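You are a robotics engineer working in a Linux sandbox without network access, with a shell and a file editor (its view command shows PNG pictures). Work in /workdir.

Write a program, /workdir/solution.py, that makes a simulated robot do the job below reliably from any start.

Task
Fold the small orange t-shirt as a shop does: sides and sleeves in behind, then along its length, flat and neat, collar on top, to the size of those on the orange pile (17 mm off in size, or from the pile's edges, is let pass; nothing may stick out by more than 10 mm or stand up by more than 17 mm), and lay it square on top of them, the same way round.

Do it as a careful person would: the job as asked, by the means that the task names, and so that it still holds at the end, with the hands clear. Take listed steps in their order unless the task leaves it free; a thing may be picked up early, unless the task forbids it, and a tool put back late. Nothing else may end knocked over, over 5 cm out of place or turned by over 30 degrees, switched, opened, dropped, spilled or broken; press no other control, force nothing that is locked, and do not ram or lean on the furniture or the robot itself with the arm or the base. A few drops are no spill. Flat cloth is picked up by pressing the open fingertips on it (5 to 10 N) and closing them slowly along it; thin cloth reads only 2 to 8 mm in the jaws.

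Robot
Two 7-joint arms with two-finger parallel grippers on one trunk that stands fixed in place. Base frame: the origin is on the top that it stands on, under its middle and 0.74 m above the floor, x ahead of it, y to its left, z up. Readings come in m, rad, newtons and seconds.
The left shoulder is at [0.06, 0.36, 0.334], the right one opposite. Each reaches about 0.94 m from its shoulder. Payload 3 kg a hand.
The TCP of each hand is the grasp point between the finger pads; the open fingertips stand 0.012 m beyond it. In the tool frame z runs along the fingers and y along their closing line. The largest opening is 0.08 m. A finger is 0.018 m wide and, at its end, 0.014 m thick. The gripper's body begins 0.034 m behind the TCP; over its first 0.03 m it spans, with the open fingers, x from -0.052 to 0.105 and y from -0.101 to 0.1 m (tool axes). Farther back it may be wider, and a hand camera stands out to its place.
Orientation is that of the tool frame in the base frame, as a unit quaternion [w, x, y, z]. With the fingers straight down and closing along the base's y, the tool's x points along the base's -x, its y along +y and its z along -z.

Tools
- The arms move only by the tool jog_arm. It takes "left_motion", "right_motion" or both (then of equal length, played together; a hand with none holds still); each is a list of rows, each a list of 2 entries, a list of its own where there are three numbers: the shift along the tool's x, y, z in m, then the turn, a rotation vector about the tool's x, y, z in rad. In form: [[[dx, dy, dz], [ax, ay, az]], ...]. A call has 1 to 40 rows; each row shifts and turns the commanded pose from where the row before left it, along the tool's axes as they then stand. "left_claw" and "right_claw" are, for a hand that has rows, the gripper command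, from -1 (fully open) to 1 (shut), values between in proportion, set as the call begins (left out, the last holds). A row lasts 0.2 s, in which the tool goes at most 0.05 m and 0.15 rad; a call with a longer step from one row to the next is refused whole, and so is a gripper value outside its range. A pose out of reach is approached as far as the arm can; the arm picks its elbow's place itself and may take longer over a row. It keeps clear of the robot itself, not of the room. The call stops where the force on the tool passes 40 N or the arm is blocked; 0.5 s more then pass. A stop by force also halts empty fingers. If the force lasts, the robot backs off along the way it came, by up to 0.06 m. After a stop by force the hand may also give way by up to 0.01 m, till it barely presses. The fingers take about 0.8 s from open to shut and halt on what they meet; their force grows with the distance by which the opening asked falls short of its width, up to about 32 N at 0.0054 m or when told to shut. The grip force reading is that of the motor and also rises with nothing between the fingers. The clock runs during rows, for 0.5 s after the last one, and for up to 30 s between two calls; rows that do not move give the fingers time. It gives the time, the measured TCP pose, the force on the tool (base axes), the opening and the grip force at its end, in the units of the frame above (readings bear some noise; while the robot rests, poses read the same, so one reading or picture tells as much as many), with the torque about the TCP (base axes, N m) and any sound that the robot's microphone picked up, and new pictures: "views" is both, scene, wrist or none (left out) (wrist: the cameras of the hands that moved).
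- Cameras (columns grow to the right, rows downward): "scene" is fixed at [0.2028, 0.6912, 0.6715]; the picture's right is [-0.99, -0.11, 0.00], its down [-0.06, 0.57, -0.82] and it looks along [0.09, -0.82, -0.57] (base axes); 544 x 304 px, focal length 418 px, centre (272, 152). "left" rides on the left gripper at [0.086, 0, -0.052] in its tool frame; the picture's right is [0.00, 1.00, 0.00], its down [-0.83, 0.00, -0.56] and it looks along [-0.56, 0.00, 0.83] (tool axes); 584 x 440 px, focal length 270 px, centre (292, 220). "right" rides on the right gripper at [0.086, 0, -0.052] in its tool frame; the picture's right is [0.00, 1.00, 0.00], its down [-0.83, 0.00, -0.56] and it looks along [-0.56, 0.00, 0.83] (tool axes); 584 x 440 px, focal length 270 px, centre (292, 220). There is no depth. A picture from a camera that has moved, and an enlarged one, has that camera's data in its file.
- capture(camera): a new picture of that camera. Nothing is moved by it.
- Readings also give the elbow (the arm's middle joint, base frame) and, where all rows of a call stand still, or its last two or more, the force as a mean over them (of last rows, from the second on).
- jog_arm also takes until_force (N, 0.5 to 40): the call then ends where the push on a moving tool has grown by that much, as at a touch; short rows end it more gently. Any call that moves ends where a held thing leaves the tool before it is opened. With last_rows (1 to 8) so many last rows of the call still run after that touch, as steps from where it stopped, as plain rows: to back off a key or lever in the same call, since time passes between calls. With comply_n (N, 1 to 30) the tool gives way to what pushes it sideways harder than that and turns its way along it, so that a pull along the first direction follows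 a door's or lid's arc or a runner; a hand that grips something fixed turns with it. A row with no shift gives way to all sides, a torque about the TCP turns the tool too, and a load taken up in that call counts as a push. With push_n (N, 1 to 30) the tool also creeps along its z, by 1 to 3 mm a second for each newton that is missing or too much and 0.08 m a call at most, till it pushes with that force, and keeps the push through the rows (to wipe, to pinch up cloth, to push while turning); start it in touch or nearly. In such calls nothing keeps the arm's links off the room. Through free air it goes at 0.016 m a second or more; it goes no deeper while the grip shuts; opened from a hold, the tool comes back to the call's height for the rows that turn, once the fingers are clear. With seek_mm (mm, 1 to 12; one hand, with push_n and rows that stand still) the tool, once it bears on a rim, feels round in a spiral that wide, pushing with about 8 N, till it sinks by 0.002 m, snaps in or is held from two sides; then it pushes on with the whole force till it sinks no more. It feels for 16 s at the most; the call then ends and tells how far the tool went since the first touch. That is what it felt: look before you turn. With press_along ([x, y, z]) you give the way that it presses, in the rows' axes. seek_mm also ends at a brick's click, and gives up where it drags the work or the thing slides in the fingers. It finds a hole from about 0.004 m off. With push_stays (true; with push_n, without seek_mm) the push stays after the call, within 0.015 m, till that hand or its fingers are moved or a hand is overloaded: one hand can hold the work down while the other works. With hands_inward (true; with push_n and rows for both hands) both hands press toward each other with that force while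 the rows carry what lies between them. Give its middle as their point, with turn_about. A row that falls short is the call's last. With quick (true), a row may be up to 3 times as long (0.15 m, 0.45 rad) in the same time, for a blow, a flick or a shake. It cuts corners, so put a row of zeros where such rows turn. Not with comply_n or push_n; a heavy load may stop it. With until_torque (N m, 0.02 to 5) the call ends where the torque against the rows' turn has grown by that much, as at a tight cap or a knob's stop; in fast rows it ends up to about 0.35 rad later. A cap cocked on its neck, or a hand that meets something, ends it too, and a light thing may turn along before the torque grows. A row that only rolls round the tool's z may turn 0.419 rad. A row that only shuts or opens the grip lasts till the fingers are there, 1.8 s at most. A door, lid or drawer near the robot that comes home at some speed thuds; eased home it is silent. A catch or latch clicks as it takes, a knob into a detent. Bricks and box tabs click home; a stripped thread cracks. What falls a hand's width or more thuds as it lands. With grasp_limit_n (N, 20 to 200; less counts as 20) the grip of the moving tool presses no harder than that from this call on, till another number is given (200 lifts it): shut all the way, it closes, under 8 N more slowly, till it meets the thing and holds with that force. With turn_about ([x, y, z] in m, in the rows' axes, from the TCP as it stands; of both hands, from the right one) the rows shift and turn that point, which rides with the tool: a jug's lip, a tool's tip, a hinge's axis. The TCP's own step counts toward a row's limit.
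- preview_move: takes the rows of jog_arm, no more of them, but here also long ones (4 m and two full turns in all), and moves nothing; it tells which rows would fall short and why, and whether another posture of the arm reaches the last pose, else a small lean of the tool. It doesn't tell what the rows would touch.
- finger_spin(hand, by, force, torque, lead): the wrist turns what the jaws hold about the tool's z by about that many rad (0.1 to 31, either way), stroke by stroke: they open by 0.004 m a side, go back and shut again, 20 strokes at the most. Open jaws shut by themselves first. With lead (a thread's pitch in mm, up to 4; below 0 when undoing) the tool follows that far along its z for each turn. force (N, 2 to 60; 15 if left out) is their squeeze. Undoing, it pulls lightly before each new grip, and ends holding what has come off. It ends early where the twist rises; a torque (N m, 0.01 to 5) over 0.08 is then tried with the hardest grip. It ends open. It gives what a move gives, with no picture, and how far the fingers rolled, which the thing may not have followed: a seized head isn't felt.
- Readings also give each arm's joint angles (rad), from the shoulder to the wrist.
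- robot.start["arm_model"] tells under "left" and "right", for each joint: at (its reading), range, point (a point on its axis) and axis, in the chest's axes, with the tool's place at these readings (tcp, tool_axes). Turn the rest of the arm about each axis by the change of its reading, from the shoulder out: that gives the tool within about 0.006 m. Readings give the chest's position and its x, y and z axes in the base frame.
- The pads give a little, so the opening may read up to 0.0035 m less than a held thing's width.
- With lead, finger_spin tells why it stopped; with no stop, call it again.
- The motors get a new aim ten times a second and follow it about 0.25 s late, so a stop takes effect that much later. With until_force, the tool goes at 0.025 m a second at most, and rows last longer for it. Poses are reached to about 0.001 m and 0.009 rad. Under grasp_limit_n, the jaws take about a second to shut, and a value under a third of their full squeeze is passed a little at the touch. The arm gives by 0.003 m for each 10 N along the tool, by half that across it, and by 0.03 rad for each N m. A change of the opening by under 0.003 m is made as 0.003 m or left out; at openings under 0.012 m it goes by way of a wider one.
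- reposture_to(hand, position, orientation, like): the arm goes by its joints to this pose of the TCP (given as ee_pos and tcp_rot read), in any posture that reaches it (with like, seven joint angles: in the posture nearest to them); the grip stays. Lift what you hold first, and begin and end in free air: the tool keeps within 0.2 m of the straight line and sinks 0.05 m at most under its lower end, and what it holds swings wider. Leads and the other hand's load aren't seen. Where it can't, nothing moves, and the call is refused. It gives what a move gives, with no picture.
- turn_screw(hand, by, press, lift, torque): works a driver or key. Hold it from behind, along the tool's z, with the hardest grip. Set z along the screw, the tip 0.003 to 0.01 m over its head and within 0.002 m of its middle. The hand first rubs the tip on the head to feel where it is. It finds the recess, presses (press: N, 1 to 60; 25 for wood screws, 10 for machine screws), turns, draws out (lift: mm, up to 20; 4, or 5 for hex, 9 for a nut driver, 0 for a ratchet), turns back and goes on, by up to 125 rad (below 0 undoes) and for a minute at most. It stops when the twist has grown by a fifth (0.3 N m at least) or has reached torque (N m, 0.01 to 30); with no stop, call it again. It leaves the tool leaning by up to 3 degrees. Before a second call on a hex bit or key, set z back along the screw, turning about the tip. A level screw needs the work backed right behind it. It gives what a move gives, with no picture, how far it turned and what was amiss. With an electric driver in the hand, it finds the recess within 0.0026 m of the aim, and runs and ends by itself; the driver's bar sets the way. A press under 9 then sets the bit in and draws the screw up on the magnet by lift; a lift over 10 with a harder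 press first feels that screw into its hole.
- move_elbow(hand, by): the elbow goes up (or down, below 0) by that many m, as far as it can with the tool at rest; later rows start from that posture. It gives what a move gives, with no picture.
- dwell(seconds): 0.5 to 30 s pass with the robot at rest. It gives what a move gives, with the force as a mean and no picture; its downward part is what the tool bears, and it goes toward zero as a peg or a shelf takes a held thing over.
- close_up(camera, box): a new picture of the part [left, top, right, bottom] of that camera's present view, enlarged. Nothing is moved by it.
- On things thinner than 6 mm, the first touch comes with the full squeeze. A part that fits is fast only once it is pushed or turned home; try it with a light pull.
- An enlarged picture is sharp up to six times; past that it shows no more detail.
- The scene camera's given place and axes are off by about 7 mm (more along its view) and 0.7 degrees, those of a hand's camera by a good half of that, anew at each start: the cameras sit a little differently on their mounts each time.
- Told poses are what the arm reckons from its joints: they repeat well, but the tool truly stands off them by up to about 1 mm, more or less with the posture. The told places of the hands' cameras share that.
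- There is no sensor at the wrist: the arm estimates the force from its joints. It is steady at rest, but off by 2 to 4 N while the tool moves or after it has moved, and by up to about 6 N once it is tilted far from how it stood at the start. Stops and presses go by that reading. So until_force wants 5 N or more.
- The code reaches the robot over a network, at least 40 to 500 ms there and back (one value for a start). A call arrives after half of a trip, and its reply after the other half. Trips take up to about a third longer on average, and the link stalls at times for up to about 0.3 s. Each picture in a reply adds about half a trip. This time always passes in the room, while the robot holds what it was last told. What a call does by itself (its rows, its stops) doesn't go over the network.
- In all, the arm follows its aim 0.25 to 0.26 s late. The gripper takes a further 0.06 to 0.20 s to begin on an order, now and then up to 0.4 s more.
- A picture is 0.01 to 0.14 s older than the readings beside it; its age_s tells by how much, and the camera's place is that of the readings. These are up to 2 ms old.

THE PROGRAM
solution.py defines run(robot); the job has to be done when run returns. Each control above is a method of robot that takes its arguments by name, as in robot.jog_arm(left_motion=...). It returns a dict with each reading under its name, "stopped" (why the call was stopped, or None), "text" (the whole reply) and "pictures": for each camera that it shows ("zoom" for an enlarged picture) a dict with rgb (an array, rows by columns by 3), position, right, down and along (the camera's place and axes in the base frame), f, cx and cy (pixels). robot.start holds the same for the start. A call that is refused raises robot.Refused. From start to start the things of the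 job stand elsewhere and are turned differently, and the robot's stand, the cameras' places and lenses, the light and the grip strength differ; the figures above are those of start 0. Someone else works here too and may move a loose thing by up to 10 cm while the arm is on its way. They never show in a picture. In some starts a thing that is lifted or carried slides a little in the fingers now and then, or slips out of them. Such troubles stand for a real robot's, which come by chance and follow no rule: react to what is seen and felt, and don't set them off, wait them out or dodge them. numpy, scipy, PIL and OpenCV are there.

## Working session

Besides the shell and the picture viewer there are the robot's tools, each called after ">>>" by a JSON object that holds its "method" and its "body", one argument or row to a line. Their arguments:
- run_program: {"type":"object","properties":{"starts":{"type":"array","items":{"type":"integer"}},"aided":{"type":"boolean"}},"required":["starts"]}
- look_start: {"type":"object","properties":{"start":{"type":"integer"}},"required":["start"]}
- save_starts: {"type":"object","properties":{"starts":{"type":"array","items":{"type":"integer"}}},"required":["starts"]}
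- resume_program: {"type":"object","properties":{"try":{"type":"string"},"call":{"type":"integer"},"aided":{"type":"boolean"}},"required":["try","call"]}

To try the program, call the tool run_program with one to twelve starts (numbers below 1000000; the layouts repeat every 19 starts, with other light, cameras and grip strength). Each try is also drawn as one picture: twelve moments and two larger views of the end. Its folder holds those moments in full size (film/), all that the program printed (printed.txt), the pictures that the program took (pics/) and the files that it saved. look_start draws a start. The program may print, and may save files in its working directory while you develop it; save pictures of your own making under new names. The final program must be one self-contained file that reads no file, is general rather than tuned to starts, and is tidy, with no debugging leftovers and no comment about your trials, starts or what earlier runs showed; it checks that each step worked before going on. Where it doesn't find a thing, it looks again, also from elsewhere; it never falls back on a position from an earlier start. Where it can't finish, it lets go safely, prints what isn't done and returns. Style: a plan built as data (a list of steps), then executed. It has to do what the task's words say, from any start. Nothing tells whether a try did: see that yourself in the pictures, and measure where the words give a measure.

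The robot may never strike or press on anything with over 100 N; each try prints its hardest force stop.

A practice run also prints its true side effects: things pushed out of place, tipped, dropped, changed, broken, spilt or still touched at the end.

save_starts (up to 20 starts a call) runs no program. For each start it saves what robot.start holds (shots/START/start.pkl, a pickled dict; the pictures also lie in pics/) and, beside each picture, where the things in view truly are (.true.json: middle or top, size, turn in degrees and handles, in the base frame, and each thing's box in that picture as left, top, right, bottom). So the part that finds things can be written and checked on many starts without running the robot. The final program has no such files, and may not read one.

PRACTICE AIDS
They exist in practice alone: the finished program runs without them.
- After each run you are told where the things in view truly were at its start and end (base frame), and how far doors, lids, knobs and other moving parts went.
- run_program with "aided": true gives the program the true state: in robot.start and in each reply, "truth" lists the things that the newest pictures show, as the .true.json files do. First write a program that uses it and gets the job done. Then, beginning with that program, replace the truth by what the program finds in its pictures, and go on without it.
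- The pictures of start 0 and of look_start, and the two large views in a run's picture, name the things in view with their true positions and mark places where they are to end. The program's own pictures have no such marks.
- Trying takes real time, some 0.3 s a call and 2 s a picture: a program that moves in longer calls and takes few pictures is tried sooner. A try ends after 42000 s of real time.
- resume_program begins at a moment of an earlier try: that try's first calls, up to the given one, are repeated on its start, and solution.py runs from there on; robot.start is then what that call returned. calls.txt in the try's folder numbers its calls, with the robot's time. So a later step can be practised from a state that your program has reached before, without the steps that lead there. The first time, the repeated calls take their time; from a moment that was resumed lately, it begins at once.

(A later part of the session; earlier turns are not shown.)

```bash
cd /workdir && cat src/a_core.py
```

```text
"""Fold a t-shirt as a shop does and lay it on the pile of folded ones.

Positions are in the table frame: the base frame turned so that x runs along the working
mat, away from the robot, and y across it, away from the table's open edge. Lengths are in
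metres and angles in degrees. The job is the list PLAN at the end of the file.
"""
from collections import namedtuple
from contextlib import suppress

import cv2
import numpy as np
from scipy import ndimage
from scipy.spatial.transform import Rotation
from scipy.stats import theilslopes

LEFT, RIGHT = "left", "right"
HANDS = (LEFT, RIGHT)
UP = np.array([0.0, 0.0, 1.0])
STILL = [[0.0, 0.0, 0.0], [0.0, 0.0, 0.0]]


class Setback(Exception):
    """A step did not work."""


class Miss(Setback):
    """A pinch got no cloth and was let go on the spot, so that the step can be tried again."""


# ---------------------------------------------------------------- geometry

def point(x, y, z=0.0):
    return np.array([x, y, z], float)


def level(p, z=0.0):
    return point(p[0], p[1], z)


def span(v):
    return float(np.hypot(v[0], v[1]))


def heading(angle):
    return point(np.cos(np.radians(angle)), np.sin(np.radians(angle)))


def bearing(v):
    return float(np.degrees(np.arctan2(v[1], v[0])))


def wrap(angle, period=360.0):
    return (angle + period / 2) % period - period / 2


def turn(axis, angle):
    return Rotation.from_rotvec(np.radians(angle) * np.asarray(axis, float)).as_matrix()


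def facing(yaw, pitch=0.0):
    """Fingers down, closing across `yaw`; with `pitch` they point forward along it."""
    return turn(UP, yaw) @ turn((0, -1, 0), pitch) @ np.diag([-1.0, 1.0, -1.0])


def leaning(rotation, toward, angle):
    """The same hand with its wrist tipped toward a horizontal direction."""
    return turn(np.cross(UP, toward), angle) @ rotation


def yaw_of(rotation):
    return bearing(rotation[:, 1]) - 90.0


def closing_yaw(direction, near):
    """Of the two yaws that close the fingers along a direction, the one next to `near`."""
    return near + wrap(bearing(direction) - 90 - near, 180)


class Frame:
    """A place on the table with a direction `along` and one `across`, to its right."""

    def __init__(self, origin, angle):
        self.origin, self.angle = level(origin), angle
        self.along, self.across = heading(angle), heading(angle - 90)

    def at(self, along, across, z=0.0):
        return self.origin + along * self.along + across * self.across + z * UP

    def local(self, points):
        offset = np.asarray(points)[..., :2] - self.origin[:2]
        return offset @ self.along[:2], offset @ self.across[:2]

    def turned(self, angle):
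        return Frame(self.origin, self.angle + angle)

    def toward(self, other, part):
        """A frame part of the way to another."""
        return Frame(self.origin + part * (other.origin - self.origin),
                     self.angle + part * wrap(other.angle - self.angle))


def abreast(frame, along, z, half, roll=0.0, leans=(0.0, 0.0)):
    """Both hands side by side, `half` off a frame's axis, closing along it, wrists leaning apart."""
    return {hand: (frame.at(along, side * half, z),
                   leaning(facing(frame.angle + 90 * side, lean), frame.along, roll))
            for hand, side, lean in zip(HANDS, (1, -1), leans)}


# ---------------------------------------------------------------- the arms

def jog_rows(track):
    """The steps between poses, each in the axes of the tool as it then stands."""
    return [[(tool.T @ (goal - position)).round(6).tolist(),
             Rotation.from_matrix(tool.T @ aim).as_rotvec().round(6).tolist()]
            for (position, tool), (goal, aim) in zip(track, track[1:])]


class Arm:
    """Kinematics of one arm in the base frame, to choose postures with the elbow up."""

    def __init__(self, model, chest):
        self.rest = np.array(model["at"])
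        self.low, self.high = np.array(model["range"]).T
        self.points = np.array(model["point"]) + chest
        self.axes = np.array(model["axis"], float)
        self.axes /= np.linalg.norm(self.axes, axis=1)[:, None]
        self.tcp = np.array(model["tcp"]) + chest
        self.tool = Rotation.from_matrix(np.array(model["tool_axes"]).T).as_matrix()
        self.shoulder = self.points[0]

    def forward(self, joints):
        turns = Rotation.from_rotvec(self.axes * (joints - self.rest)[:, None]).as_matrix()
        rotation, shift, points, axes = np.eye(3), np.zeros(3), [], []
        for step, pivot, axis in zip(turns, self.points, self.axes):
            points.append(rotation @ pivot + shift)
            axes.append(rotation @ axis)
            shift = shift + rotation @ (pivot - step @ pivot)
            rotation = rotation @ step
        return rotation @ self.tcp + shift, rotation @ self.tool, np.array(points), np.array(axes)

    def posture(self, position, rotation):
        """Joint angles for a pose with the upper arm untwisted, or None where it is out of reach."""
        azimuth = np.radians(bearing(position - self.shoulder))
        free = [0, 1, 3, 4, 5, 6]
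        for wrist in (-0.8, -2.6, 1.0):
            joints = np.array([-azimuth, 0.2, 0.0, 2.2, 0.0, 0.6, wrist])
            for _ in range(60):
                tcp, tool, points, axes = self.forward(joints)
                error = np.r_[position - tcp, Rotation.from_matrix(rotation @ tool.T).as_rotvec()]
                if np.abs(error).max() < 5e-4:
                    return joints
                jacobian = np.vstack([np.cross(axes, tcp - points).T, axes.T])[:, free]
                step = jacobian.T @ np.linalg.solve(jacobian @ jacobian.T + 1e-5 * np.eye(6), error)
                joints[free] += step * 0.4 / max(np.abs(step).max(), 0.4)
                joints = np.clip(joints, self.low + 0.04, self.high - 0.04)
        return None


class Rig:
    """The robot, commanded in the table frame."""

    WRIST = 0.207                        # behind the TCP
    WRIST_REACH = (0.325, 0.76)          # from the shoulder
    CAMERA = point(0.086, 0.0, -0.052)   # in the tool frame
    CAMERA_PITCH = -23.0                 # keeps the fingers out of the middle of a top view
    NO_CLOTH = 0.0006                    # an opening under this
    SHUT = 0.016                         # ... and that of fingers shut on cloth
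    SWING = 6                            # rows in which the hanging shirt swings to and fro

    def __init__(self, robot, table_angle):
        self.robot, self.now = robot, dict(robot.start)
        self.axes = turn(UP, table_angle)
        self.holding = set()
        self.camera_error = {hand: np.zeros(3) for hand in HANDS}   # in the tool frame
        chest = np.array(self.now["chest position"])
        self.arms = {hand: Arm(self.now["arm_model"][hand], chest) for hand in HANDS}

    def call(self, tool, **arguments):
        try:
            reply = getattr(self.robot, tool)(**arguments)
        except self.robot.Refused as refusal:
            raise Setback(f"{tool} was refused: {refusal}") from refusal
        self.now.update(reply)
        return reply

    def position(self, hand):
        return self.axes.T @ np.array(self.now[hand + "_ee_pos"])

    def rotation(self, hand):
        return self.axes.T @ Rotation.from_quat(np.roll(self.now[hand + "_tcp_rot"], -1)).as_matrix()

    def shoulder(self, hand):
        return self.axes.T @ self.arms[hand].shoulder

    def reaches(self, hand, position, rotation):
        reach = np.linalg.norm(position - self.WRIST * rotation[:, 2] - self.shoulder(hand))
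        return self.WRIST_REACH[0] <= reach <= self.WRIST_REACH[1]

    def within_reach(self, hand, position, rotation, axis=None):
        """The rotation, tipped as little as needed (about an axis) to keep the wrist in the arm's range."""
        angles = range(-60, 40, 3) if axis is None else range(-36, 37, 3)
        if axis is None:
            axis = heading(bearing(position - self.shoulder(hand)) + 90)
        for angle in sorted(angles, key=abs):
            if self.reaches(hand, position, turn(axis, angle) @ rotation):
                return turn(axis, angle) @ rotation
        return rotation

    def tracks(self, paths, step, calm):
        """The hands' poses row by row, in time with each other, from where they are through their paths.

        With `calm` the way is averaged over one swing of the hanging shirt, which keeps it from swinging.
        """
        tracks = {hand: [(self.position(hand), self.rotation(hand))] for hand in paths}
        for goals in zip(*paths.values()):
            legs = {}
            for hand, (goal, aim) in zip(paths, goals):
                position, rotation = tracks[hand][-1]
                aim = rotation if aim is None else self.within_reach(hand, goal, aim)
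                legs[hand] = position, rotation, goal - position, Rotation.from_matrix(rotation.T @ aim).as_rotvec()
            count = 1 + int(max(max(np.linalg.norm(shift) / step, np.linalg.norm(twist) / 0.14)
                                for _, _, shift, twist in legs.values()))
            for hand, (position, rotation, shift, twist) in legs.items():
                tracks[hand] += [(position + part * shift, rotation @ Rotation.from_rotvec(part * twist).as_matrix())
                                 for part in np.arange(1, count + 1) / count]
        if calm:
            for hand, track in tracks.items():
                positions, rotations = zip(*track[:1] * (self.SWING // 2), *track, *track[-1:] * (self.SWING // 2))
                positions = ndimage.uniform_filter1d(positions, self.SWING, axis=0, mode="nearest")
                tracks[hand] = list(zip(positions, rotations))
        return tracks

    def move(self, paths, step=0.045, opening=None, rest=0, calm=False, stalls=2, **touch):
        """Go through {hand: [(position, rotation or None), ...]}; True if ended by a touch.

        Where an arm stalls on the way, the elbows are raised and the rest of the way is tried again.
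        """
        tracks = {hand: track + track[-1:] * rest for hand, track in self.tracks(paths, step, calm).items()}
        claws = {} if opening is None else {hand + "_claw": max(1 - opening / 0.04, -1) for hand in paths}
        for first in range(0, len(next(iter(tracks.values()))) - 1, 40):
            parts = {hand: track[first:first + 41] for hand, track in tracks.items()}
            motions = {hand + "_motion": jog_rows(part) for hand, part in parts.items()}
            stopped = self.call("jog_arm", **motions, **claws, **touch)["stopped"]
            self.check_grips()
            if stopped and touch:
                return True
            if stopped:
                raise Setback(f"the arm was stopped: {stopped}")
            distances = np.max([[np.linalg.norm(position - self.position(hand)) for position, _ in part]
                                for hand, part in parts.items()], axis=0)
            if distances[-1] > 0.025 and not touch:
                if not (stalls and [hand for hand in paths if self.raise_elbow(hand)]):
                    raise Setback("a hand did not get to its place")
                onward = first + distances.argmin() + 1
                return self.move({hand: track[onward:] for hand, track in tracks.items()}, 0.049, stalls=stalls - 1)
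        return False

    def follow(self, stations, **options):
        """Go through [{hand: (position, rotation)}, ...]."""
        return self.move({hand: [poses[hand] for poses in stations] for hand in stations[0]}, **options)

    def shift(self, shifts, **options):
        """Move hands by a list of offsets from where they are, without turning them."""
        paths = {hand: [(self.position(hand) + offset, None) for offset in offsets]
                 for hand, offsets in shifts.items()}
        return self.move(paths, **options)

    def travel(self, hand, position, rotation):
        """Take a hand through free air to a pose, with the elbow up if there is a way."""
        rotation = self.within_reach(hand, position, rotation)
        place, tool = self.axes @ position, self.axes @ rotation
        joints = self.arms[hand].posture(place, tool)
        orientation = np.roll(Rotation.from_matrix(tool).as_quat(), 1)
        like = {} if joints is None else {"like": joints.tolist()}
        try:
            reply = self.call("reposture_to", hand=hand, position=place.tolist(),
                              orientation=orientation.tolist(), **like)
        except Setback:
            self.move({hand: [(position, rotation)]})
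            return
        if reply["stopped"]:
            raise Setback(f"the arm was stopped: {reply['stopped']}")

    def raise_elbow(self, hand):
        """Bring an elbow back over its arm; True if it had sagged to the side."""
        _, lift, twist = self.now[hand + "_joint angles"][:3]
        sagged = abs(np.sin(lift) * np.sin(twist)) > 0.2
        if sagged:
            self.call("move_elbow", hand=hand, by=0.15)
        return sagged

    def approach(self, poses):
        for hand, (position, rotation) in poses.items():
            self.travel(hand, position, rotation)

    def check_grips(self):
        lost = {hand for hand in self.holding if self.now[hand + "_grip_width"] < self.NO_CLOTH}
        self.holding -= lost
        if lost:
            raise Setback(f"no cloth in the {' and '.join(sorted(lost))} hand")

    def press(self, hands, force, shut=False, rows=2):
        """Push the fingertips down on what is just below them; where thick cloth stops them, once more."""
        claws = {hand + "_claw": 1 for hand in hands if shut}
        for _ in range(2):
            reply = self.call("jog_arm", **{hand + "_motion": [STILL] * rows for hand in hands}, **claws, push_n=force)
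            if not reply["stopped"] or shut and all(self.now[hand + "_grip_width"] < self.SHUT for hand in hands):
                return
        raise Setback(f"the arm was stopped: {reply['stopped']}")

    def reopen(self, hands, opening):
        """Open the fingers where they are, rising first so that a leaning one stays off the table."""
        self.shift({hand: [0.006 * UP] for hand in hands})
        self.shift({hand: [0 * UP] for hand in hands}, opening=opening, rest=1)

    def stand_on(self, grips, opening, force=6, rows=2):
        """Press open fingertips on the cloth at {hand: (place, rotation)}, both equally low."""
        above = {}
        for hand, (place, rotation) in grips.items():
            rotation = self.within_reach(hand, place, rotation, axis=rotation[:, 1])
            if not self.reaches(hand, place, rotation):
                raise Setback(f"the {hand} hand can't get to the cloth")
            above[hand] = [(place + 0.07 * UP, rotation)]
        self.move(above, opening=opening)
        self.move({hand: [(place + 0.019 * UP, None)] for hand, (place, _) in grips.items()}, step=0.02)
        self.press(grips, force, rows=rows)

    def take_hold(self, hands):
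        """Check that the shut fingers hold cloth; if those of one hand don't, all let go again."""
        if not all(self.NO_CLOTH < self.now[hand + "_grip_width"] < self.SHUT for hand in hands):
            self.reopen(hands, 0.036)
            self.rise(hands)
            raise Miss("the fingers did not get hold of the cloth")
        self.holding |= set(hands)

    def pinch(self, grips, opening=0.04, force=6, rows=2, enough=NO_CLOTH):
        """A hand that does not get enough cloth between its fingers pinches once more, wider and harder."""
        self.stand_on(grips, opening, force, rows)
        self.press(grips, force, shut=True)
        short = [hand for hand in grips if self.now[hand + "_grip_width"] < enough]
        if short:
            self.reopen(short, opening + 0.008)
            self.press(short, 10, rows=rows)
            self.press(short, 10, shut=True)
        self.take_hold(grips)

    def pinch_corner(self, hand, tip, way, yaw):
        """Pinch a corner that points along `way`; on thick cloth, tip the outer finger down."""
        self.stand_on({hand: (tip - 0.007 * way, facing(yaw))}, 0.036)
        if self.position(hand)[2] > 0.0172:
            outward = 0.003 if self.position(hand)[2] < 0.0194 else 0.008
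            place = self.position(hand) + outward * way + 0.002 * UP
            self.move({hand: [(place, leaning(self.rotation(hand), way, 9))]})
            self.press([hand], 8)
        self.press([hand], 8, shut=True)
        self.take_hold([hand])

    def release(self, ways, opening=0.026):
        """Open a little, slip off the cloth's edge by {hand: offset} and rise."""
        self.holding -= set(ways)
        self.shift({hand: [0 * UP] for hand in ways}, opening=opening, rest=1)
        with suppress(Setback):
            self.shift({hand: [way] for hand, way in ways.items()}, step=0.03)
        self.rise(ways)

    def rise(self, hands):
        """Take empty hands up from the cloth, and then open them fully."""
        self.shift({hand: [0.06 * UP] for hand in hands}, step=0.03)
        self.shift({hand: [0.06 * UP + self.clearance(hand)] for hand in hands}, opening=0.08)

    def clearance(self, hand):
        """The step that takes a hand clear of the other one."""
        away = 2 * self.position(hand) - self.position(LEFT) - self.position(RIGHT)
        return max(0.11 - span(away) / 2, 0) * heading(bearing(away))

    def look(self, hand, centre, half, height, yaw, slant=0.0):
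        """A picture of `half` to either side of `centre`, from `height` and `slant` off the vertical."""
        camera = level(centre, height) - height * np.tan(np.radians(slant)) * heading(yaw)
        wide = min(270 * half / height, 292)
        high = min(0.85 * wide, 168)
        box = [292 - wide, 168 - high, 292 + wide, 168 + high]
        return self.picture(hand, camera, facing(yaw, self.CAMERA_PITCH + slant), box)

    def picture(self, hand, camera, rotation, box):
        """Bring a hand's camera to a place and take a part of its view."""
        self.travel(hand, camera - rotation @ self.CAMERA, rotation)
        reply = self.call("close_up", camera=hand, box=[int(side) for side in box])
        picture = Picture(reply["pictures"]["zoom"], self.axes)
        picture.position += self.rotation(hand) @ self.camera_error[hand]
        return picture
```

```bash
cd /workdir && cat src/b_vision.py; cat dev/f1.py; cat src/t_batch.py; ls runs | tail -30
```

```text
# ---------------------------------------------------------------- seeing

GRID = 0.002                 # of the top views
PILE_TOP = 0.048
PILE_RIM = 0.032             # height of the pile's outline
LAID_RIM = 0.060             # ... and of that of a shirt on it
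CUFF = 0.089                 # length of a sleeve's end

Pile = namedtuple("Pile", "frame length width picture")  # frame: its middle, toward the collars
Edge = namedtuple("Edge", "offset slope wobble")         # a straight side in a frame
Cuff = namedtuple("Cuff", "tip way side")                # its edge runs to the left (1) or right (-1) of `way`
Laid = namedtuple("Laid", "ends sides summit face_up")   # overhangs, those of the sides with their places along


def disc(radius):
    size = 2 * int(round(radius / GRID)) + 1
    return cv2.getStructuringElement(cv2.MORPH_ELLIPSE, (size, size))


def opened(mask, radius):
    return cv2.morphologyEx(mask.astype(np.uint8), cv2.MORPH_OPEN, disc(radius)) > 0


def closed(mask, radius):
    return cv2.morphologyEx(mask.astype(np.uint8), cv2.MORPH_CLOSE, disc(radius),
                            borderType=cv2.BORDER_CONSTANT, borderValue=0) > 0


def patches(mask, least_area):
    """The connected parts of a mask, the largest first."""
    labels, _ = ndimage.label(mask)
    areas = np.bincount(labels.ravel())[1:] * GRID ** 2
    return [labels == index + 1 for index in np.argsort(-areas) if areas[index] >= least_area]


class Picture:
    """A camera picture with its camera's place in the table frame."""

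    def __init__(self, data, axes):
        self.rgb = cv2.GaussianBlur(data["rgb"], (0, 0), 0.7)
        self.focal, self.centre = data["f"], np.array([data["cx"], data["cy"]])
        self.position = axes.T @ np.array(data["position"])
        self.basis = axes.T @ np.array([data["right"], data["down"], data["along"]]).T

    def pixels(self, points):
        seen = (points - self.position) @ self.basis
        return self.centre + self.focal * seen[..., :2] / np.maximum(seen[..., 2:], 1e-3)


class View:
    """A picture redrawn on a grid of points in space, with its colours sorted."""

    def __init__(self, picture, points):
        self.picture, self.points = picture, points
        pixels = (picture.pixels(points) - 0.5).astype(np.float32)
        self.rgb = cv2.remap(picture.rgb, pixels[..., 0], pixels[..., 1], cv2.INTER_LINEAR)
        self.seen = np.all((pixels >= 0) & (pixels <= np.array(picture.rgb.shape[1::-1]) - 1), -1)
        red, green, blue = np.moveaxis(self.rgb.astype(np.float32) + 3, -1, 0)
        self.blueness = (blue - red) / (blue + red)
        least_red = np.where(red > 250, 0.1, 0.19)   # overexposed orange turns yellow
        self.orange = self.seen & ((red - green) / (red + green) > least_red) & (self.blueness < -0.34)
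        self.lightness = green + blue

    def print_share(self, part):
        """How much of a part of the shirt shows its print."""
        return (self.blueness[part] > -0.25).mean()

    def cloth(self):
        """Orange cloth with its print, without specks."""
        return opened(ndimage.binary_fill_holes(self.orange), 0.004)


class TopView(View):
    """The table from above, to scale at a given height."""

    def __init__(self, picture, z):
        x, y = np.meshgrid(np.arange(-0.15, 1.0, GRID), np.arange(-0.65, 0.2, GRID), indexing="ij")
        super().__init__(picture, np.stack([x, y, np.full_like(x, z)], -1))
        self.z = z

    def shows(self, place, radius):
        return self.seen[np.linalg.norm(self.points[..., :2] - place[:2], axis=-1) < radius].all()

    def hidden_by(self, pile):
        """Where the pile appears in this view."""
        camera, mask = self.picture.position, np.zeros(self.seen.shape, np.uint8)
        corners = np.array([pile.frame.at(a * (pile.length / 2 + 0.012), b * (pile.width / 2 + 0.012), z)
                            for a in (-1, 1) for b in (-1, 1) for z in (0.006, PILE_TOP)])
        shown = camera + (corners - camera) * (self.z - camera[2]) / (corners[:, 2:] - camera[2])
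        cells = ((shown - self.points[0, 0])[:, 1::-1] / GRID).astype(np.int32)
        return cv2.fillConvexPoly(mask, cv2.convexHull(cells), 1) > 0


class Shape:
    """The outline of the shirt in a top view."""

    def __init__(self, view, mask):
        self.view, self.mask = view, mask
        self.points = view.points[mask][:, :2]
        self.middle = level(self.points.mean(0))

    def tip(self, direction, allowed=None):
        """The outermost point toward a direction, and the way that the cloth points there."""
        points = self.points if allowed is None else self.points[allowed]
        reach = points @ direction[:2]
        tip = points[reach > reach.max() - 0.003].mean(0)
        around = self.points[np.linalg.norm(self.points - tip, axis=1) < 0.05]
        return level(tip), heading(bearing(tip - around.mean(0)))

    def angle_at(self, corner):
        """The angle that the cloth fills around a corner."""
        return 360 * (np.linalg.norm(self.points - corner[:2], axis=1) < 0.05).sum() * GRID ** 2 / (np.pi * 0.05 ** 2)

    def outline(self):
        """Points of the outline at even steps of GRID, counterclockwise."""
        contours = cv2.findContours(self.mask.astype(np.uint8), cv2.RETR_EXTERNAL, cv2.CHAIN_APPROX_NONE)[0]
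        columns, rows = max(contours, key=len)[:, 0].T
        points = ndimage.gaussian_filter1d(self.view.points[rows, columns, :2], 1, axis=0, mode="wrap")
        run = np.cumsum(np.linalg.norm(points - np.roll(points, 1, 0), axis=1))
        steps = np.arange(0, run[-1], GRID)
        return np.column_stack([np.interp(steps, run, values, period=run[-1]) for values in points.T])

    def round_from(self, corner, distance):
        """The point of the outline a distance on from a corner."""
        outline = self.outline()
        index = np.linalg.norm(outline - corner[:2], axis=1).argmin() + int(round(distance / GRID))
        return level(outline[index % len(outline)])

    def cuffs(self):
        """Sleeve ends, the clearest first: straight edges of a cuff's length between square corners.

        Each is given by its upper corner, which has less cloth around it, and the way that this points.
        """
        outline, found = self.outline(), []
        for first in range(len(outline)):
            for count in range(40, 55, 2):
                run = outline[np.arange(first - 8, first + count + 9) % len(outline)]
                edge = run[8:-8]
                before, along, after = map(bearing, np.diff([run[0], edge[0], edge[-1], run[-1]], axis=0))
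                turns = wrap(along - before), wrap(after - along)
                if min(turns) > 40:
                    bow = np.abs((edge - edge[0]) @ heading(along + 90)[:2]).max()
                    square = np.minimum(turns, 75).sum() - 2 * max(max(turns) - 95, 0)
                    misfit = 8000 * bow + 2000 * max(abs(span(edge[-1] - edge[0]) - CUFF) - 0.005, 0)
                    found.append((square - misfit, edge[0], edge[-1], along))
        cuffs = []
        for _, begin, end, along in sorted((cuff for cuff in found if cuff[0] > 100), key=lambda cuff: -cuff[0]):
            around = [np.linalg.norm(self.points - corner, axis=1) for corner in (begin, end)]
            upper = int((around[1] < 0.06).sum() < (around[0] < 0.06).sum())
            way = heading(along + (-135, -45)[upper])
            tip = self.tip(way, around[upper] < 0.015)[0]
            whole = self.view.shows(begin, 0.012) and self.view.shows(end, 0.012)
            if whole and all(span(tip - other) > 0.11 for other, _, _ in cuffs):
                cuffs.append(Cuff(tip, way, 1 - 2 * upper))
        return cuffs

    def edge(self, frame, side, low, high):
        """The left (-1) or right (1) side between two distances along a frame."""
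        along, across = frame.local(self.points)
        stations = np.arange(low, high, 0.005)
        slices = [across[np.abs(along - station) < 0.0025] for station in stations]
        if min(len(part) for part in slices) == 0:
            raise Setback("the shirt does not lie where it should")
        outermost = np.array([side * (side * part).max() for part in slices])
        slope, offset = theilslopes(outermost, stations, method="joint")[:2]
        return Edge(offset, slope, np.abs(outermost - offset - slope * stations).max())

    def ends(self, frame, half_width):
        """Where the cloth begins and ends along a frame, within a band around its axis."""
        along, across = frame.local(self.points)
        slices = [along[np.abs(across - station) < 0.0025]
                  for station in np.arange(-half_width, half_width, 0.005)]
        if min(len(part) for part in slices) == 0:
            raise Setback("the shirt does not lie where it should")
        return (np.percentile([part.min() for part in slices], 35),
                np.percentile([part.max() for part in slices], 85))


def shift_between(first, second):
    """By how much the table appears shifted in one picture against another from the same place."""
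    views, margin = [TopView(picture, 0.006) for picture in (first, second)], 15
    shared = cv2.erode((views[0].seen & views[1].seen).astype(np.uint8), disc(0.04))
    inner = np.s_[margin:-margin, margin:-margin]
    before, after = (np.clip(view.blueness, -0.4, 0.2) for view in views)
    misfit = cv2.matchTemplate(after, before[inner], cv2.TM_SQDIFF, mask=shared[inner].astype(np.float32))
    return GRID * (np.array(np.unravel_index(misfit.argmin(), misfit.shape)) - margin)


def find_mat(picture):
    """The turn of the mat in the table frame, y of the table's open edge beside it, and x of its end."""
    view = TopView(picture, 0.0)
    lit = view.seen & (view.lightness > 30)
    blue = lit & (view.blueness > np.percentile(view.blueness[lit], 96) - 0.14)
    parts = patches(opened(blue, 0.008), 0.01)
    if not parts:
        raise Setback("the mat is not in view")
    points = view.points[np.any(parts, 0)][:, :2]
    angle = cv2.minAreaRect(points.astype(np.float32))[2]
    middle, rim = points[:, 0].mean(), points[:, 1].min()
    band = np.abs(view.points[:, 0, 0] - middle) < 0.1
    beyond = (view.points[0, :, 1] < rim - 0.012) & (view.points[0, :, 1] > rim - 0.08)
    profile = np.median(view.blueness[band][:, beyond], 0)
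    drop = ndimage.gaussian_filter1d(profile, 1.5, order=1)
    bare = patches(opened(view.seen & (np.abs(view.blueness - profile[-6:].mean()) < 0.07), 0.008), 0.01)
    if not bare:
        raise Setback("the table is not in view")
    end = np.percentile(view.points[bare[0]][:, 0], 99.7)
    return wrap(angle, 90), float(view.points[0, beyond, 1][np.argmax(drop)]), float(end)


def find_pile(picture, angle_before=None):
    """The folded shirts: an orange rectangle with white print near its fold, or None."""
    view = TopView(picture, PILE_RIM)
    cloth = ndimage.binary_fill_holes(closed(view.orange, 0.006))
    best, most = None, 0.002
    for core in patches(opened(cloth, 0.045), 0.015):
        mask = opened(cloth & (cv2.dilate(core.astype(np.uint8), disc(0.05)) > 0), 0.008)
        mask = max(patches(mask, 0.0), key=lambda part: (part & core).sum())
        centre, size, angle = cv2.minAreaRect(view.points[mask][:, :2].astype(np.float32))
        white = mask & ~view.orange & (view.lightness > 1.6 * np.median(view.lightness[mask]))
        boxy = mask.sum() * GRID ** 2 > 0.76 * size[0] * size[1] and max(size) < 0.29
        if boxy and white.sum() * GRID ** 2 > most:
            frame = Frame(centre, angle if size[0] > size[1] else angle + 90)
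            if frame.local(view.points[white])[0].mean() > 0:
                frame = frame.turned(180)
            if angle_before is not None:
                frame = Frame(centre, angle_before + wrap(angle - angle_before, 90))
            best, most = Pile(frame, max(size), min(size), picture), white.sum() * GRID ** 2
    return best


def find_shirt(picture, pile, near=None, z=0.006):
    """The loose shirt: the largest cloth beside the pile, or the one next to a place."""
    view = TopView(picture, z)
    cloth = view.cloth()
    if pile is not None:
        cloth &= ~view.hidden_by(pile)
    shapes = [Shape(view, part & cloth) for part in patches(closed(cloth, 0.018), 0.005)]
    shapes = [shape for shape in shapes if shape.middle[0] < 0.6 or pile is None]
    if not shapes:
        raise Setback("the shirt is not in view")
    if near is None:
        return shapes[0]
    return min(shapes, key=lambda shape: np.linalg.norm(shape.points - near[:2], axis=1).min())


def find_lowest(pictures, hand):
    """The lowest point of the shirt that hangs from a place, by two level views of it."""
    sideways, z = np.meshgrid(np.arange(-0.16, 0.16, GRID), hand[2] - np.arange(0.24, 0.55, GRID), indexing="ij")
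    normals, heights = [], []
    for picture in pictures:
        side = heading(bearing(hand - picture.position) + 90)
        view = View(picture, level(hand) + sideways[..., None] * side + z[..., None] * UP)
        parts = patches(opened(closed(view.orange, 0.004), 0.004), 0.002)
        if not parts:
            raise Setback("the shirt is not seen to hang from the hand")
        points = view.points[parts[0]]
        lowest = points[points[:, 2] < points[:, 2].min() + 0.006].mean(0)
        normals.append(heading(bearing(lowest - picture.position) + 90)[:2])
        heights.append(lowest[2])
    offsets = [normal @ picture.position[:2] for normal, picture in zip(normals, pictures)]
    return level(np.linalg.solve(normals, offsets), np.mean(heights))


def find_top(pictures, pile):
    """The inner part of the shirt on the pile, drawn at the heights where two pictures of it agree."""
    along, across = np.meshgrid(np.arange(-0.1, 0.1, GRID), np.arange(-0.084, 0.084, GRID), indexing="ij")
    ground = pile.frame.at(along[..., None], across[..., None])
    levels, misfits = np.arange(PILE_TOP, 0.11, 0.001), []
    for z in levels:
        first, second = (np.log(View(picture, ground + z * UP).lightness) for picture in pictures)
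        difference = first - second
        misfits.append(cv2.GaussianBlur(np.abs(difference - cv2.GaussianBlur(difference, (0, 0), 4)), (0, 0), 3))
    height = ndimage.grey_opening(ndimage.median_filter(levels[np.argmin(misfits, axis=0)], 7), 7)
    return View(pictures[0], (ground + height[..., None] * UP)[8:-8, 8:-8])


def find_laid(pictures, pile):
    """How the shirt lies on the pile, by pictures from above the pile's left and right side."""
    outlines = [np.array(pile.frame.local(find_shirt(picture, None, pile.frame.origin, LAID_RIM).points))
                for picture in pictures]
    ends = np.mean([(-along.min(), along.max()) for along, _ in outlines], 0) - pile.length / 2
    sides = [(along[side * across > (side * across).max() - 0.004].mean(), (side * across).max() - pile.width / 2)
             for side, (along, across) in zip((-1, 1), outlines)]
    top = find_top(pictures, pile)
    highest = ndimage.uniform_filter(top.points[..., 2], 7).argmax()
    return Laid(ends, sides, top.points.reshape(-1, 3)[highest], top.print_share(top.seen) > 0.08)
# sheets for runs of the final build
import sys,glob,json,os,numpy as np,cv2
G={}; exec(''.join(open('/workdir/src/'+f).read() for f in('a_core.py','b_vision.py','c_job.py')),G); globals().update(G)
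np.set_printoptions(precision=3,suppress=True)
AX=turn(UP,45)
def load(f):
    d=json.load(open(f[:-4]+'.json')); d['rgb']=cv2.imread(f)[...,::-1].copy(); return Picture(d,AX)
def ortho(P,fr,z,a0,a1,h=0.125,g=0.001):
    ac,al=np.meshgrid(np.arange(-h,h,g),np.arange(a0,a1,g),indexing='ij')
    return View(P,fr.at(al[...,None],ac[...,None])+z*UP).rgb.copy()
def parse(run):
    fs=sorted(glob.glob(f'runs/{run}/pics/*_zoom.png')); Ps=[load(f) for f in fs]
    kinds=[]
    for P in Ps:
        z=P.position[2]; far=P.position[0]>0.45; kinds.append('pile' if abs(z-0.34)<0.004 and far else 'laid' if abs(z-0.36)<0.004 and far else 'flat' if abs(z-0.48)<0.004 else 'strip' if abs(z-0.42)<0.004 else 'packet' if abs(z-0.32)<0.004 else 'x')
    return fs,Ps,kinds
def getpile(Ps,kinds,upto):
    first=[P for P,k in zip(Ps,kinds) if k=='pile'][0]; p0=find_pile(first); scale=PILE_SIDES/(p0.length+p0.width)
    dz=(scale-1)*(first.position[2]-PILE_RIM)
    i=max(j for j in range(upto) if kinds[j]=='pile'); P=Ps[i]
    for Q in Ps: Q.position=Q.position+dz*UP
    return find_pile(P,p0.frame.angle)
if __name__=='__main__':
  rows=[]
  for run in sys.argv[1:]:
    run=run.split('/')[-1]; fs,Ps,kinds=parse(run)
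    L=[i for i,k in enumerate(kinds) if k=='laid']
    if not L: print(run,'no laid'); continue
    pile=getpile(Ps,kinds,L[0]); ims=[]
    def last(k,n=1): return [Ps[i] for i in range(L[0]) if kinds[i]==k][-n]
    for k,n,z,hh in (('flat',1,0.008,0.27),('strip',1,0.01,0.24),('packet',2,0.018,0.135),('packet',1,0.018,0.135)):
        P=last(k,n); sh=find_shirt(P,pile if k!='packet' else None,level(P.position),z); c=(sh.points.min(0)+sh.points.max(0))/2
        ang=180 if (k,n)!=('packet',1) else 270
        im=ortho(P,Frame(point(*c),ang),z,-hh,hh,0.18 if k=='flat' else 0.135); ims.append(cv2.resize(im,(int(im.shape[1]*270/im.shape[0]),270)))
    for i in L[-2:]:
        im=ortho(Ps[i],pile.frame,0.064,-0.145,0.145,0.135)
        cv2.rectangle(im,(int(145-pile.length*500),int(135-pile.width*500)),(int(145+pile.length*500),int(135+pile.width*500)),(0,255,0),1); ims.append(im)
    for a,b in zip(L[::2],L[1::2]):
        f=find_laid([Ps[a],Ps[b]],pile); print(run,os.path.basename(fs[a]),'ends',f.ends,'sides',np.array(f.sides).ravel(),'summit',np.array(pile.frame.local(f.summit)),f.summit[2].round(3),f.face_up,'pile',np.array(pile[1:3]))
        if a>L[0]+6: break
    row=np.hstack([im[:270] for im in ims]); cv2.putText(row,run,(3,12),0,0.45,(255,255,0)); rows.append(row)
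  w=min(r.shape[1] for r in rows); cv2.imwrite('/tmp/v.png',np.vstack([r[:,:w] for r in rows])[...,::-1])

_let_go = let_go
def let_go(job):
    snap(job, 'fail')
    if job.rig.now['time_s'] > 330: raise StopIteration
    _let_go(job)
def take_off(job):
    side_view(job); raise StopIteration
_see_laid = see_laid
def see_laid(job):
    if job.tidyings == 0:
        side_view(job)
        R = facing(-90, 40); cam = level(job.pile.frame.origin, 0.15) - 0.25 * heading(-90)
        try: job.rig.travel(LEFT, cam - R @ Rig.CAMERA, R); snap(job, 'end', LEFT, [120, 90, 464, 350])
        except Setback as e: log('   end view failed', e)
    return _see_laid(job)
SIM_LIMIT = 380
058_start112
058_start113
058_start95
058_start99
059_start114
059_start115
059_start116
059_start117
059_start118
059_start119
059_start120
059_start121
059_start122
059_start123
059_start124
059_start125
060_start119
061_start119
062_start126
062_start127
062_start128
062_start129
062_start130
062_start131
062_start132
062_start133
062_start135
062_start136
062_start138
062_start142
```

```bash
cd /workdir && cat src/z_hook.py; ls runs/062_start142; sed -n 1,80p runs/062_start142/log.txt 2>/dev/null | cut -c1-220
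```

```text
# ================================================================ DEVELOPMENT HOOK
import pickle, time, traceback, builtins
np.set_printoptions(precision=3, suppress=True, linewidth=200)
DBG = dict(n=0, calls=0, step='', t0=time.time())
def log(*a):
    with open('log.txt', 'a') as f: builtins.print(*a, file=f)
def print(*a): log('PRINT', *a)
def _truth(rig):
    t = rig.now.get('truth') or []
    return t['things'] if isinstance(t, dict) else t
def _shirt(rig):
    for x in _truth(rig):
        if x['name'].startswith('small'):
            return 'open %.2f top %.3f corners %s' % (x['lies_open'], x['top_z'], str(np.array(x['own_corners'] + [x['neck']]) @ rig.axes).replace('\n', ''))
_call = Rig.call
def call(self, tool, **a):
    r = _call(self, tool, **a); DBG['calls'] += 1
    with open('poses.txt', 'a') as f: builtins.print(DBG['calls'], DBG['step'], tool, *[x for h in HANDS for x in (h[0].upper(), self.position(h), np.array(self.now[h + '_joint angles']).round(2), 'w', self.now[h + '_grip_width'], 'F', np.array(self.now[h + '_wrist_force']))], file=f)
    notes = [l for l in r['text'].split('\n') if 'out of reach' in l or 'stopped' in l]
    if tool == 'move_elbow': log('   elbow', DBG['calls'], np.array(self.now[a['hand'] + '_joint angles']).round(2))
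    if notes: log('   note', DBG['calls'], tool, notes)
    if tool == 'jog_arm' and ('push_n' in a and any(k.endswith('claw') for k in a) or 'until_force' in a):
        log('   touch', DBG['calls'], *[(h[0], self.position(h), self.now[h + '_grip_width'], self.now[h + '_wrist_force']) for h in HANDS if h + '_motion' in a], 'gap %.3f' % span(self.position(LEFT) - self.position(RIGHT)))
    if tool == 'close_up':
        DBG['n'] += 1; name = '%02d_%s' % (DBG['n'], DBG['step'])
        pickle.dump(dict(pic=r['pictures']['zoom'], truth=r.get('truth'), axes=self.axes, hands={h: self.position(h) for h in HANDS}), open(name + '.pkl', 'wb'))
        log('   pic', name, _shirt(self))
    return r
Rig.call = call
_stand = Rig.stand_on
def stand_on(self, grips, *a):
    _stand(self, grips, *a); log('   pinch', {h[0]: (p, round(wrap(yaw_of(R))), 'z%.4f' % self.position(h)[2]) for h, (p, R) in grips.items()})
Rig.stand_on = stand_on
_read_flat = read_flat
def read_flat(job, shirt):
    f = _read_flat(job, shirt); log('   flat', f.frame.origin, round(f.frame.angle, 1), f.hem_corner, f.sleeve_tip, 'len %.3f' % np.diff(shirt.ends(f.frame, 0.06))[0], 'seam', np.array(shirt.edge(f.frame, -1, 0.05, 0.18)), f.fault); return f
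_read_strip = read_strip
def read_strip(*a):
    f = _read_strip(*a); log('   strip', f[0].origin, round(f[0].angle, 1), np.array(f[1:])); return f
_find_laid = find_laid
def find_laid(pictures, pile):
    f = _find_laid(pictures, pile); log('   laid', f.ends, np.array(f.sides).ravel(), 'summit', np.array(pile.frame.local(f.summit)), f.summit[2].round(3), 'up', f.face_up, 'pile', pile.frame.origin, round(pile.frame.angle), np.array(pile[1:3])); return f
_find_lowest = find_lowest
def find_lowest(pictures, hand):
    f = _find_lowest(pictures, hand); log('   lowest', f - hand, round(bearing(f - hand))); return f
_see_corner = see_corner
def see_corner(job, hand, *a):
    f = _see_corner(job, hand, *a); log('   corner', f.tip, round(bearing(f.way)), 'angle', round(f.angle), 'cuff', f.is_cuff, 'span %.3f' % span(f.tip - job.rig.position(HANDS[hand == LEFT])), 'yaw', round(job.drawing_yaw)); return f
_shift_between = shift_between
def shift_between(*a):
    f = _shift_between(*a); log('   shift', f); return f
def snap(job, name, cam='scene', box=None):
    DBG['n'] += 1; rig = job.rig
    r = _call(rig, 'capture', camera=cam) if box is None else _call(rig, 'close_up', camera=cam, box=box); DBG['calls'] += 1
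    pickle.dump(dict(pic=next(iter(r['pictures'].values())), truth=r.get('truth'), axes=rig.axes), open('%02d_%s.pkl' % (DBG['n'], name), 'wb')); log('   snap', name, _shirt(rig))
def side_view(job):
    R = facing(20, 35); cam = level(job.pile.frame.origin, 0.16) - 0.27 * heading(20)
    try: job.park(LEFT); job.rig.travel(RIGHT, cam - R @ Rig.CAMERA, R); snap(job, 'side', RIGHT, [120, 90, 464, 350]); job.park(RIGHT)
    except Setback as e: log('   side view failed', e)
def _state(job):
    def enc(v):
        if isinstance(v, Picture): return None
        if isinstance(v, Frame): return ('Frame', v.origin.tolist(), v.angle)
        if isinstance(v, tuple) and hasattr(v, '_fields'): return (type(v).__name__,) + tuple(enc(x) for x in v)
        return v.tolist() if isinstance(v, (np.ndarray, np.generic)) else v
    return {**{k: enc(v) for k, v in vars(job).items() if k != 'rig'}, 'holding': sorted(job.rig.holding), 'cam': {h: e.tolist() for h, e in job.rig.camera_error.items()}}
def _wrap(fn):
    def go(job):
        DBG['step'] = fn.__name__; rig = job.rig
        if RESUME and not DBG.get('resumed'):
            if fn.__name__ != RESUME[1]: return None
            DBG['resumed'] = True; DBG['calls'] = RESUME[0]
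            def dec(v):
                if isinstance(v, tuple) and v[0] == 'Frame': return Frame(v[1], v[2])
                if isinstance(v, tuple): return globals()[v[0]](*(list(map(dec, v[1:])) + [None])[:len(globals()[v[0]]._fields)])
                return np.array(v) if isinstance(v, list) else v
            st = dict(RESUME[2]); rig.holding = set(st.pop('holding')); rig.camera_error.update({h: np.array(e) for h, e in st.pop('cam', {}).items()})
            for k, v in st.items(): setattr(job, k, dec(v))
        log('STEP', fn.__name__, 'call', DBG['calls'], 't=%.0f' % rig.now['time_s'], 'real %.0f' % (time.time() - DBG['t0']), *[(h[0], rig.now[h + '_grip_width']) for h in sorted(rig.holding)])
        with open('states.txt', 'a') as f: builtins.print(DBG['calls'], fn.__name__, _state(job), file=f)
        if fn.__name__ in STOP_AT or time.time() - DBG['t0'] > REAL_LIMIT or (rig.now['time_s'] > SIM_LIMIT and fn.__name__ in ('pick_up', 'hang_up', 'take_shoulder')): raise StopIteration
        if fn.__name__ == 'return_board' and job.packet is not None: side_view(job)
        return fn(job)
    go.__name__ = fn.__name__
    return go
STOP_AT, REAL_LIMIT, SIM_LIMIT, RESUME = (), 1e9, 1e9, None
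_W = {s.action: _wrap(s.action) for s in PLAN}
for _f, _g in _W.items(): globals()[_f.__name__] = _g
PLAN = [Step(s.name, _W[s.action], _W[s.again_from]) for s in PLAN]
_run = run
def run(robot):
    if RESUME: robot.start['arm_model'] = AM
    try: _run(robot)
    except StopIteration: log('STOPPED')
    except Exception: log(traceback.format_exc()); raise
    log('END real %.0f' % (time.time() - DBG['t0']))
01_survey.pkl
02_align_cameras.pkl
03_align_cameras.pkl
04_align_cameras.pkl
05_align_cameras.pkl
06_bring_into_reach.pkl
07_pick_up.pkl
08_pick_up.pkl
09_measure_pile.pkl
10_make_room.pkl
11_see_hanging.pkl
12_see_hanging.pkl
13_take_hem_corner.pkl
14_measure_pile.pkl
15_see_hanging.pkl
16_see_hanging.pkl
17_take_hem_corner.pkl
18_take_other_sleeve.pkl
19_take_shoulder.pkl
20_take_free_side.pkl
21_take_shoulder.pkl
22_take_free_side.pkl
23_take_shoulder.pkl
24_take_free_side.pkl
25_fold_hem_up.pkl
26_turn_packet.pkl
27_fetch_board.pkl
28_fetch_board.pkl
29_fetch_board.pkl
30_take_fold.pkl
31_check_pile.pkl
32_check_pile.pkl
33_check_pile.pkl
34_check_pile.pkl
35_check_pile.pkl
36_check_pile.pkl
37_check_pile.pkl
38_check_pile.pkl
39_lifted.pkl
40_measure_pile.pkl
41_make_room.pkl
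42_see_hanging.pkl
43_see_hanging.pkl
44_fail.pkl
45_pick_up.pkl
46_pick_up.pkl
47_measure_pile.pkl
48_see_hanging.pkl
49_see_hanging.pkl
50_take_hem_corner.pkl
51_take_other_sleeve.pkl
52_fail.pkl
calls.txt
film
film.png
log.txt
pics
poses.txt
printed.txt
solution.py
states.txt
STEP survey call 0 t=0 real 0
   pic 01_survey open 0.22 top 0.065 corners [[ 0.279 -0.236  0.003] [ 0.27  -0.175  0.002] [ 0.344 -0.171  0.001] [ 0.151 -0.183  0.002] [ 0.257 -0.125  0.002]]
STEP align_cameras call 5 t=8 real 9
   pic 02_align_cameras open 0.22 top 0.065 corners [[ 0.279 -0.236  0.003] [ 0.27  -0.175  0.002] [ 0.344 -0.171  0.001] [ 0.151 -0.183  0.002] [ 0.257 -0.125  0.002]]
   pic 03_align_cameras open 0.22 top 0.065 corners [[ 0.279 -0.236  0.003] [ 0.27  -0.175  0.002] [ 0.344 -0.171  0.001] [ 0.151 -0.183  0.002] [ 0.257 -0.125  0.002]]
   shift [ 0.008 -0.004]
   pic 04_align_cameras open 0.22 top 0.065 corners [[ 0.279 -0.236  0.003] [ 0.27  -0.175  0.002] [ 0.344 -0.171  0.001] [ 0.151 -0.183  0.002] [ 0.257 -0.125  0.002]]
   pic 05_align_cameras open 0.22 top 0.065 corners [[ 0.279 -0.236  0.003] [ 0.27  -0.175  0.002] [ 0.344 -0.171  0.001] [ 0.151 -0.183  0.002] [ 0.257 -0.125  0.002]]
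   shift [-0.004 -0.004]
STEP bring_into_reach call 14 t=24 real 32
   pic 06_bring_into_reach open 0.22 top 0.065 corners [[ 0.279 -0.236  0.003] [ 0.27  -0.175  0.002] [ 0.344 -0.171  0.001] [ 0.151 -0.183  0.002] [ 0.257 -0.125  0.002]]
STEP pick_up call 16 t=26 real 35
   pic 07_pick_up open 0.22 top 0.065 corners [[ 0.279 -0.236  0.003] [ 0.27  -0.175  0.002] [ 0.344 -0.171  0.001] [ 0.151 -0.183  0.002] [ 0.257 -0.125  0.002]]
   pic 08_pick_up open 0.22 top 0.065 corners [[ 0.279 -0.236  0.003] [ 0.27  -0.175  0.002] [ 0.344 -0.171  0.001] [ 0.151 -0.183  0.002] [ 0.257 -0.125  0.002]]
   pinch {'r': (array([ 0.154, -0.194,  0.   ]), 65, 'z0.0189')}
   touch 27 ('r', array([ 0.153, -0.193,  0.016]), 0.002, [2.0, 0.0, 8.1]) gap 0.541
STEP hang_up call 29 t=42 real 239 ('r', 0.002)
STEP measure_pile call 30 t=44 real 284 ('r', 0.002)
   pic 09_measure_pile open 0.15 top 0.622 corners [[ 0.152 -0.251  0.264] [ 0.105 -0.33   0.111] [ 0.144 -0.197  0.14 ] [ 0.155 -0.271  0.615] [ 0.086 -0.276  0.37 ]]
STEP make_room call 32 t=46 real 328 ('r', 0.002)
   touch 35 ('l', array([ 0.499, -0.275,  0.016]), 0.08, [0.8, 2.1, -0.9]) gap 0.349
   pic 10_make_room open 0.14 top 0.622 corners [[ 0.166 -0.251  0.264] [ 0.123 -0.317  0.109] [ 0.164 -0.198  0.14 ] [ 0.155 -0.271  0.615] [ 0.095 -0.273  0.368]]
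STEP see_hanging call 40 t=65 real 524 ('r', 0.002)
   pic 11_see_hanging open 0.14 top 0.622 corners [[ 0.166 -0.251  0.264] [ 0.123 -0.317  0.109] [ 0.164 -0.198  0.14 ] [ 0.155 -0.271  0.615] [ 0.095 -0.273  0.368]]
   pic 12_see_hanging open 0.14 top 0.622 corners [[ 0.166 -0.251  0.264] [ 0.123 -0.317  0.109] [ 0.165 -0.197  0.14 ] [ 0.155 -0.271  0.615] [ 0.094 -0.274  0.368]]
   lowest [-0.027 -0.037 -0.514] -126
STEP draw_out call 45 t=76 real 604 ('r', 0.002)
STEP take_hem_corner call 48 t=88 real 768 ('r', 0.0018)
   pic 13_take_hem_corner open 0.41 top 0.182 corners [[ 0.246 -0.259  0.006] [ 0.431 -0.191  0.002] [ 0.302 -0.21   0.001] [ 0.091 -0.354  0.175] [ 0.164 -0.345  0.005]]
   corner [ 0.428 -0.185  0.   ] 25 angle 148 cuff False span 0.366 yaw 195
STEP hang_up call 50 t=90 real 810 ('r', 0.0018)
STEP measure_pile call 52 t=95 real 880 ('r', 0.0018)
   pic 14_measure_pile open 0.13 top 0.623 corners [[ 0.106 -0.293  0.265] [ 0.206 -0.29   0.106] [ 0.088 -0.303  0.134] [ 0.141 -0.284  0.616] [ 0.175 -0.335  0.363]]
STEP make_room call 54 t=98 real 930 ('r', 0.0018)
STEP see_hanging call 55 t=102 real 975 ('r', 0.0018)
   pic 15_see_hanging open 0.13 top 0.623 corners [[ 0.103 -0.286  0.265] [ 0.199 -0.282  0.105] [ 0.084 -0.293  0.134] [ 0.141 -0.284  0.616] [ 0.173 -0.332  0.362]]
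   pic 16_see_hanging open 0.13 top 0.623 corners [[ 0.103 -0.286  0.265] [ 0.199 -0.282  0.105] [ 0.084 -0.293  0.134] [ 0.141 -0.284  0.616] [ 0.173 -0.332  0.362]]
   lowest [ 0.045  0.    -0.523] 0
STEP draw_out call 60 t=112 real 1141 ('r', 0.0018)
STEP take_hem_corner call 63 t=122 real 1297 ('r', 0.0018)
   pic 17_take_hem_corner open 0.40 top 0.184 corners [[ 0.223 -0.267  0.005] [ 0.438 -0.18   0.002] [ 0.3   -0.202  0.001] [ 0.087 -0.351  0.177] [ 0.151 -0.339  0.002]]
   corner [ 0.436 -0.178  0.   ] 26 angle 111 cuff False span 0.379 yaw 195
   pinch {'l': (array([ 0.429, -0.181,  0.   ]), -64, 'z0.0150')}
   touch 69 ('l', array([ 0.429, -0.181,  0.015]), 0.0027, [-0.5, -0.3, 4.8]) gap 0.371
STEP lay_doubled call 69 t=130 real 1384 ('l', 0.0027) ('r', 0.0018)
   elbow 71 [ 0.89 -0.86  0.16  2.68  0.12  1.32  1.58]
   note 71 move_elbow ['left hand out of reach, approached as far as the arm can: row 1']
   touch 72 ('r', array([ 0.274, -0.516,  0.381]), 0.0018, [-1.6, 1.6, -0.2]) gap 0.449
STEP take_other_sleeve call 78 t=149 real 1589 ('l', 0.0025)
   pic 18_take_other_sleeve open 0.57 top 0.120 corners [[ 0.342 -0.211  0.002] [ 0.47  -0.06   0.108] [ 0.202 -0.16   0.005] [ 0.446 -0.47   0.017] [ 0.326 -0.381  0.002]]
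   corner [ 0.204 -0.149  0.   ] 152 angle 115 cuff True span 0.280 yaw 195
   pinch {'r': (array([ 0.21 , -0.152,  0.   ]), 62, 'z0.0156')}
   touch 84 ('r', array([ 0.21 , -0.152,  0.015]), 0.002, [2.3, -1.2, 7.7]) gap 0.276
STEP lay_flat call 84 t=159 real 1710 ('l', 0.0025) ('r', 0.002)
STEP take_shoulder call 90 t=178 real 1905
   pic 19_take_shoulder open 0.74 top 0.037 corners [[ 0.503 -0.334  0.002] [ 0.52  -0.147  0.014] [ 0.197 -0.186  0.013] [ 0.177 -0.383  0.011] [ 0.12  -0.131  0.002]]
   flat [ 0.532 -0.17   0.   ] 175.1 [ 0.016 -0.163] [ 0.334 -0.25 ] len 0.426 seam [-0.154 -0.046  0.007] it lies face up
   pinch {'l': (array([ 0.486, -0.322,  0.   ]), -5, 'z0.0148'), 'r': (array([ 0.124, -0.223,  0.   ]), 175, 'z0.0163')}
   touch 99 ('l', array([ 0.486, -0.322,  0.015]), 0.0027, [-2.7, 1.3, 5.8]) ('r', array([ 0.125, -0.223,  0.015]), 0.003, [-0.2, -0.5, 5.2]) gap 0.375
STEP lay_folded call 99 t=195 real 1975 ('l', 0.0027) ('r', 0.003)
STEP take_free_side call 105 t=212 real 2191
   pic 20_take_free_side open 0.74 top 0.026 corners [[ 0.519 -0.167  0.006] [ 0.493 -0.308  0.002] [ 0.162 -0.339  0.008] [ 0.218 -0.17   0.014] [ 0.108 -0.09   0.002]]
   flat [ 0.52  -0.181  0.   ] 166.1 [-0.004 -0.147] [ 0.312 -0.251] len 0.434 seam [-0.146 -0.133  0.002] the fold is crooked
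STEP take_shoulder call 108 t=219 real 2200
   pic 21_take_shoulder open 0.74 top 0.026 corners [[ 0.519 -0.167  0.006] [ 0.493 -0.308  0.002] [ 0.162 -0.339  0.008] [ 0.218 -0.17   0.014] [ 0.108 -0.09   0.002]]
   flat [ 0.521 -0.182  0.   ] 165.8 [-0.005 -0.148] [ 0.311 -0.252] len 0.432 seam [-0.146 -0.132  0.002] the fold is crooked
   pinch {'l': (array([ 0.473, -0.315,  0.   ]), -14, 'z0.0149'), 'r': (array([ 0.111, -0.183,  0.   ]), 166, 'z0.0174')}
   touch 116 ('l', array([ 0.473, -0.316,  0.015]), 0.0025, [0.9, 0.4, 5.7]) ('r', array([ 0.112, -0.183,  0.016]), 0.002, [1.3, -0.5, 3.8]) gap 0.385
STEP lay_folded call 116 t=231 real 2252 ('l', 0.0025) ('r', 0.002)
STEP take_free_side call 122 t=249 real 2518
   pic 22_take_free_side open 0.73 top 0.027 corners [[ 0.501 -0.315  0.002] [ 0.515 -0.158  0.006] [ 0.223 -0.16   0.011] [ 0.184 -0.348  0.011] [ 0.11  -0.1    0.002]]
   flat [ 0.526 -0.179  0.   ] 167.4 [-0.001 -0.149] [ 0.296 -0.244] len 0.435 seam [-0.158  0.012  0.003] it lies face up
STEP take_shoulder call 125 t=256 real 2527
   pic 23_take_shoulder open 0.73 top 0.027 corners [[ 0.501 -0.315  0.002] [ 0.515 -0.158  0.006] [ 0.223 -0.16   0.011] [ 0.184 -0.348  0.011] [ 0.11  -0.1    0.002]]
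   flat [ 0.527 -0.177  0.   ] 167.9 [ 0.    -0.151] [ 0.298 -0.243] len 0.436 seam [-0.159  0.015  0.003] it lies face up
   pinch {'l': (array([ 0.479, -0.314,  0.   ]), -12, 'z0.0170'), 'r': (array([ 0.119, -0.192,  0.   ]), 168, 'z0.0175')}
   touch 133 ('l', array([ 0.479, -0.315,  0.015]), 0.003, [0.7, 2.1, 5.9]) ('r', array([ 0.119, -0.192,  0.015]), 0.0035, [0.5, 0.0, 6.0]) gap 0.381
STEP lay_folded call 133 t=272 real 2700 ('l', 0.003) ('r', 0.0035)
STEP take_free_side call 139 t=289 real 2985
   pic 24_take_free_side open 0.72 top 0.031 corners [[ 0.521 -0.151  0.008] [ 0.473 -0.308  0.002] [ 0.164 -0.32   0.008] [ 0.213 -0.165  0.016] [ 0.101 -0.088  0.002]]
```

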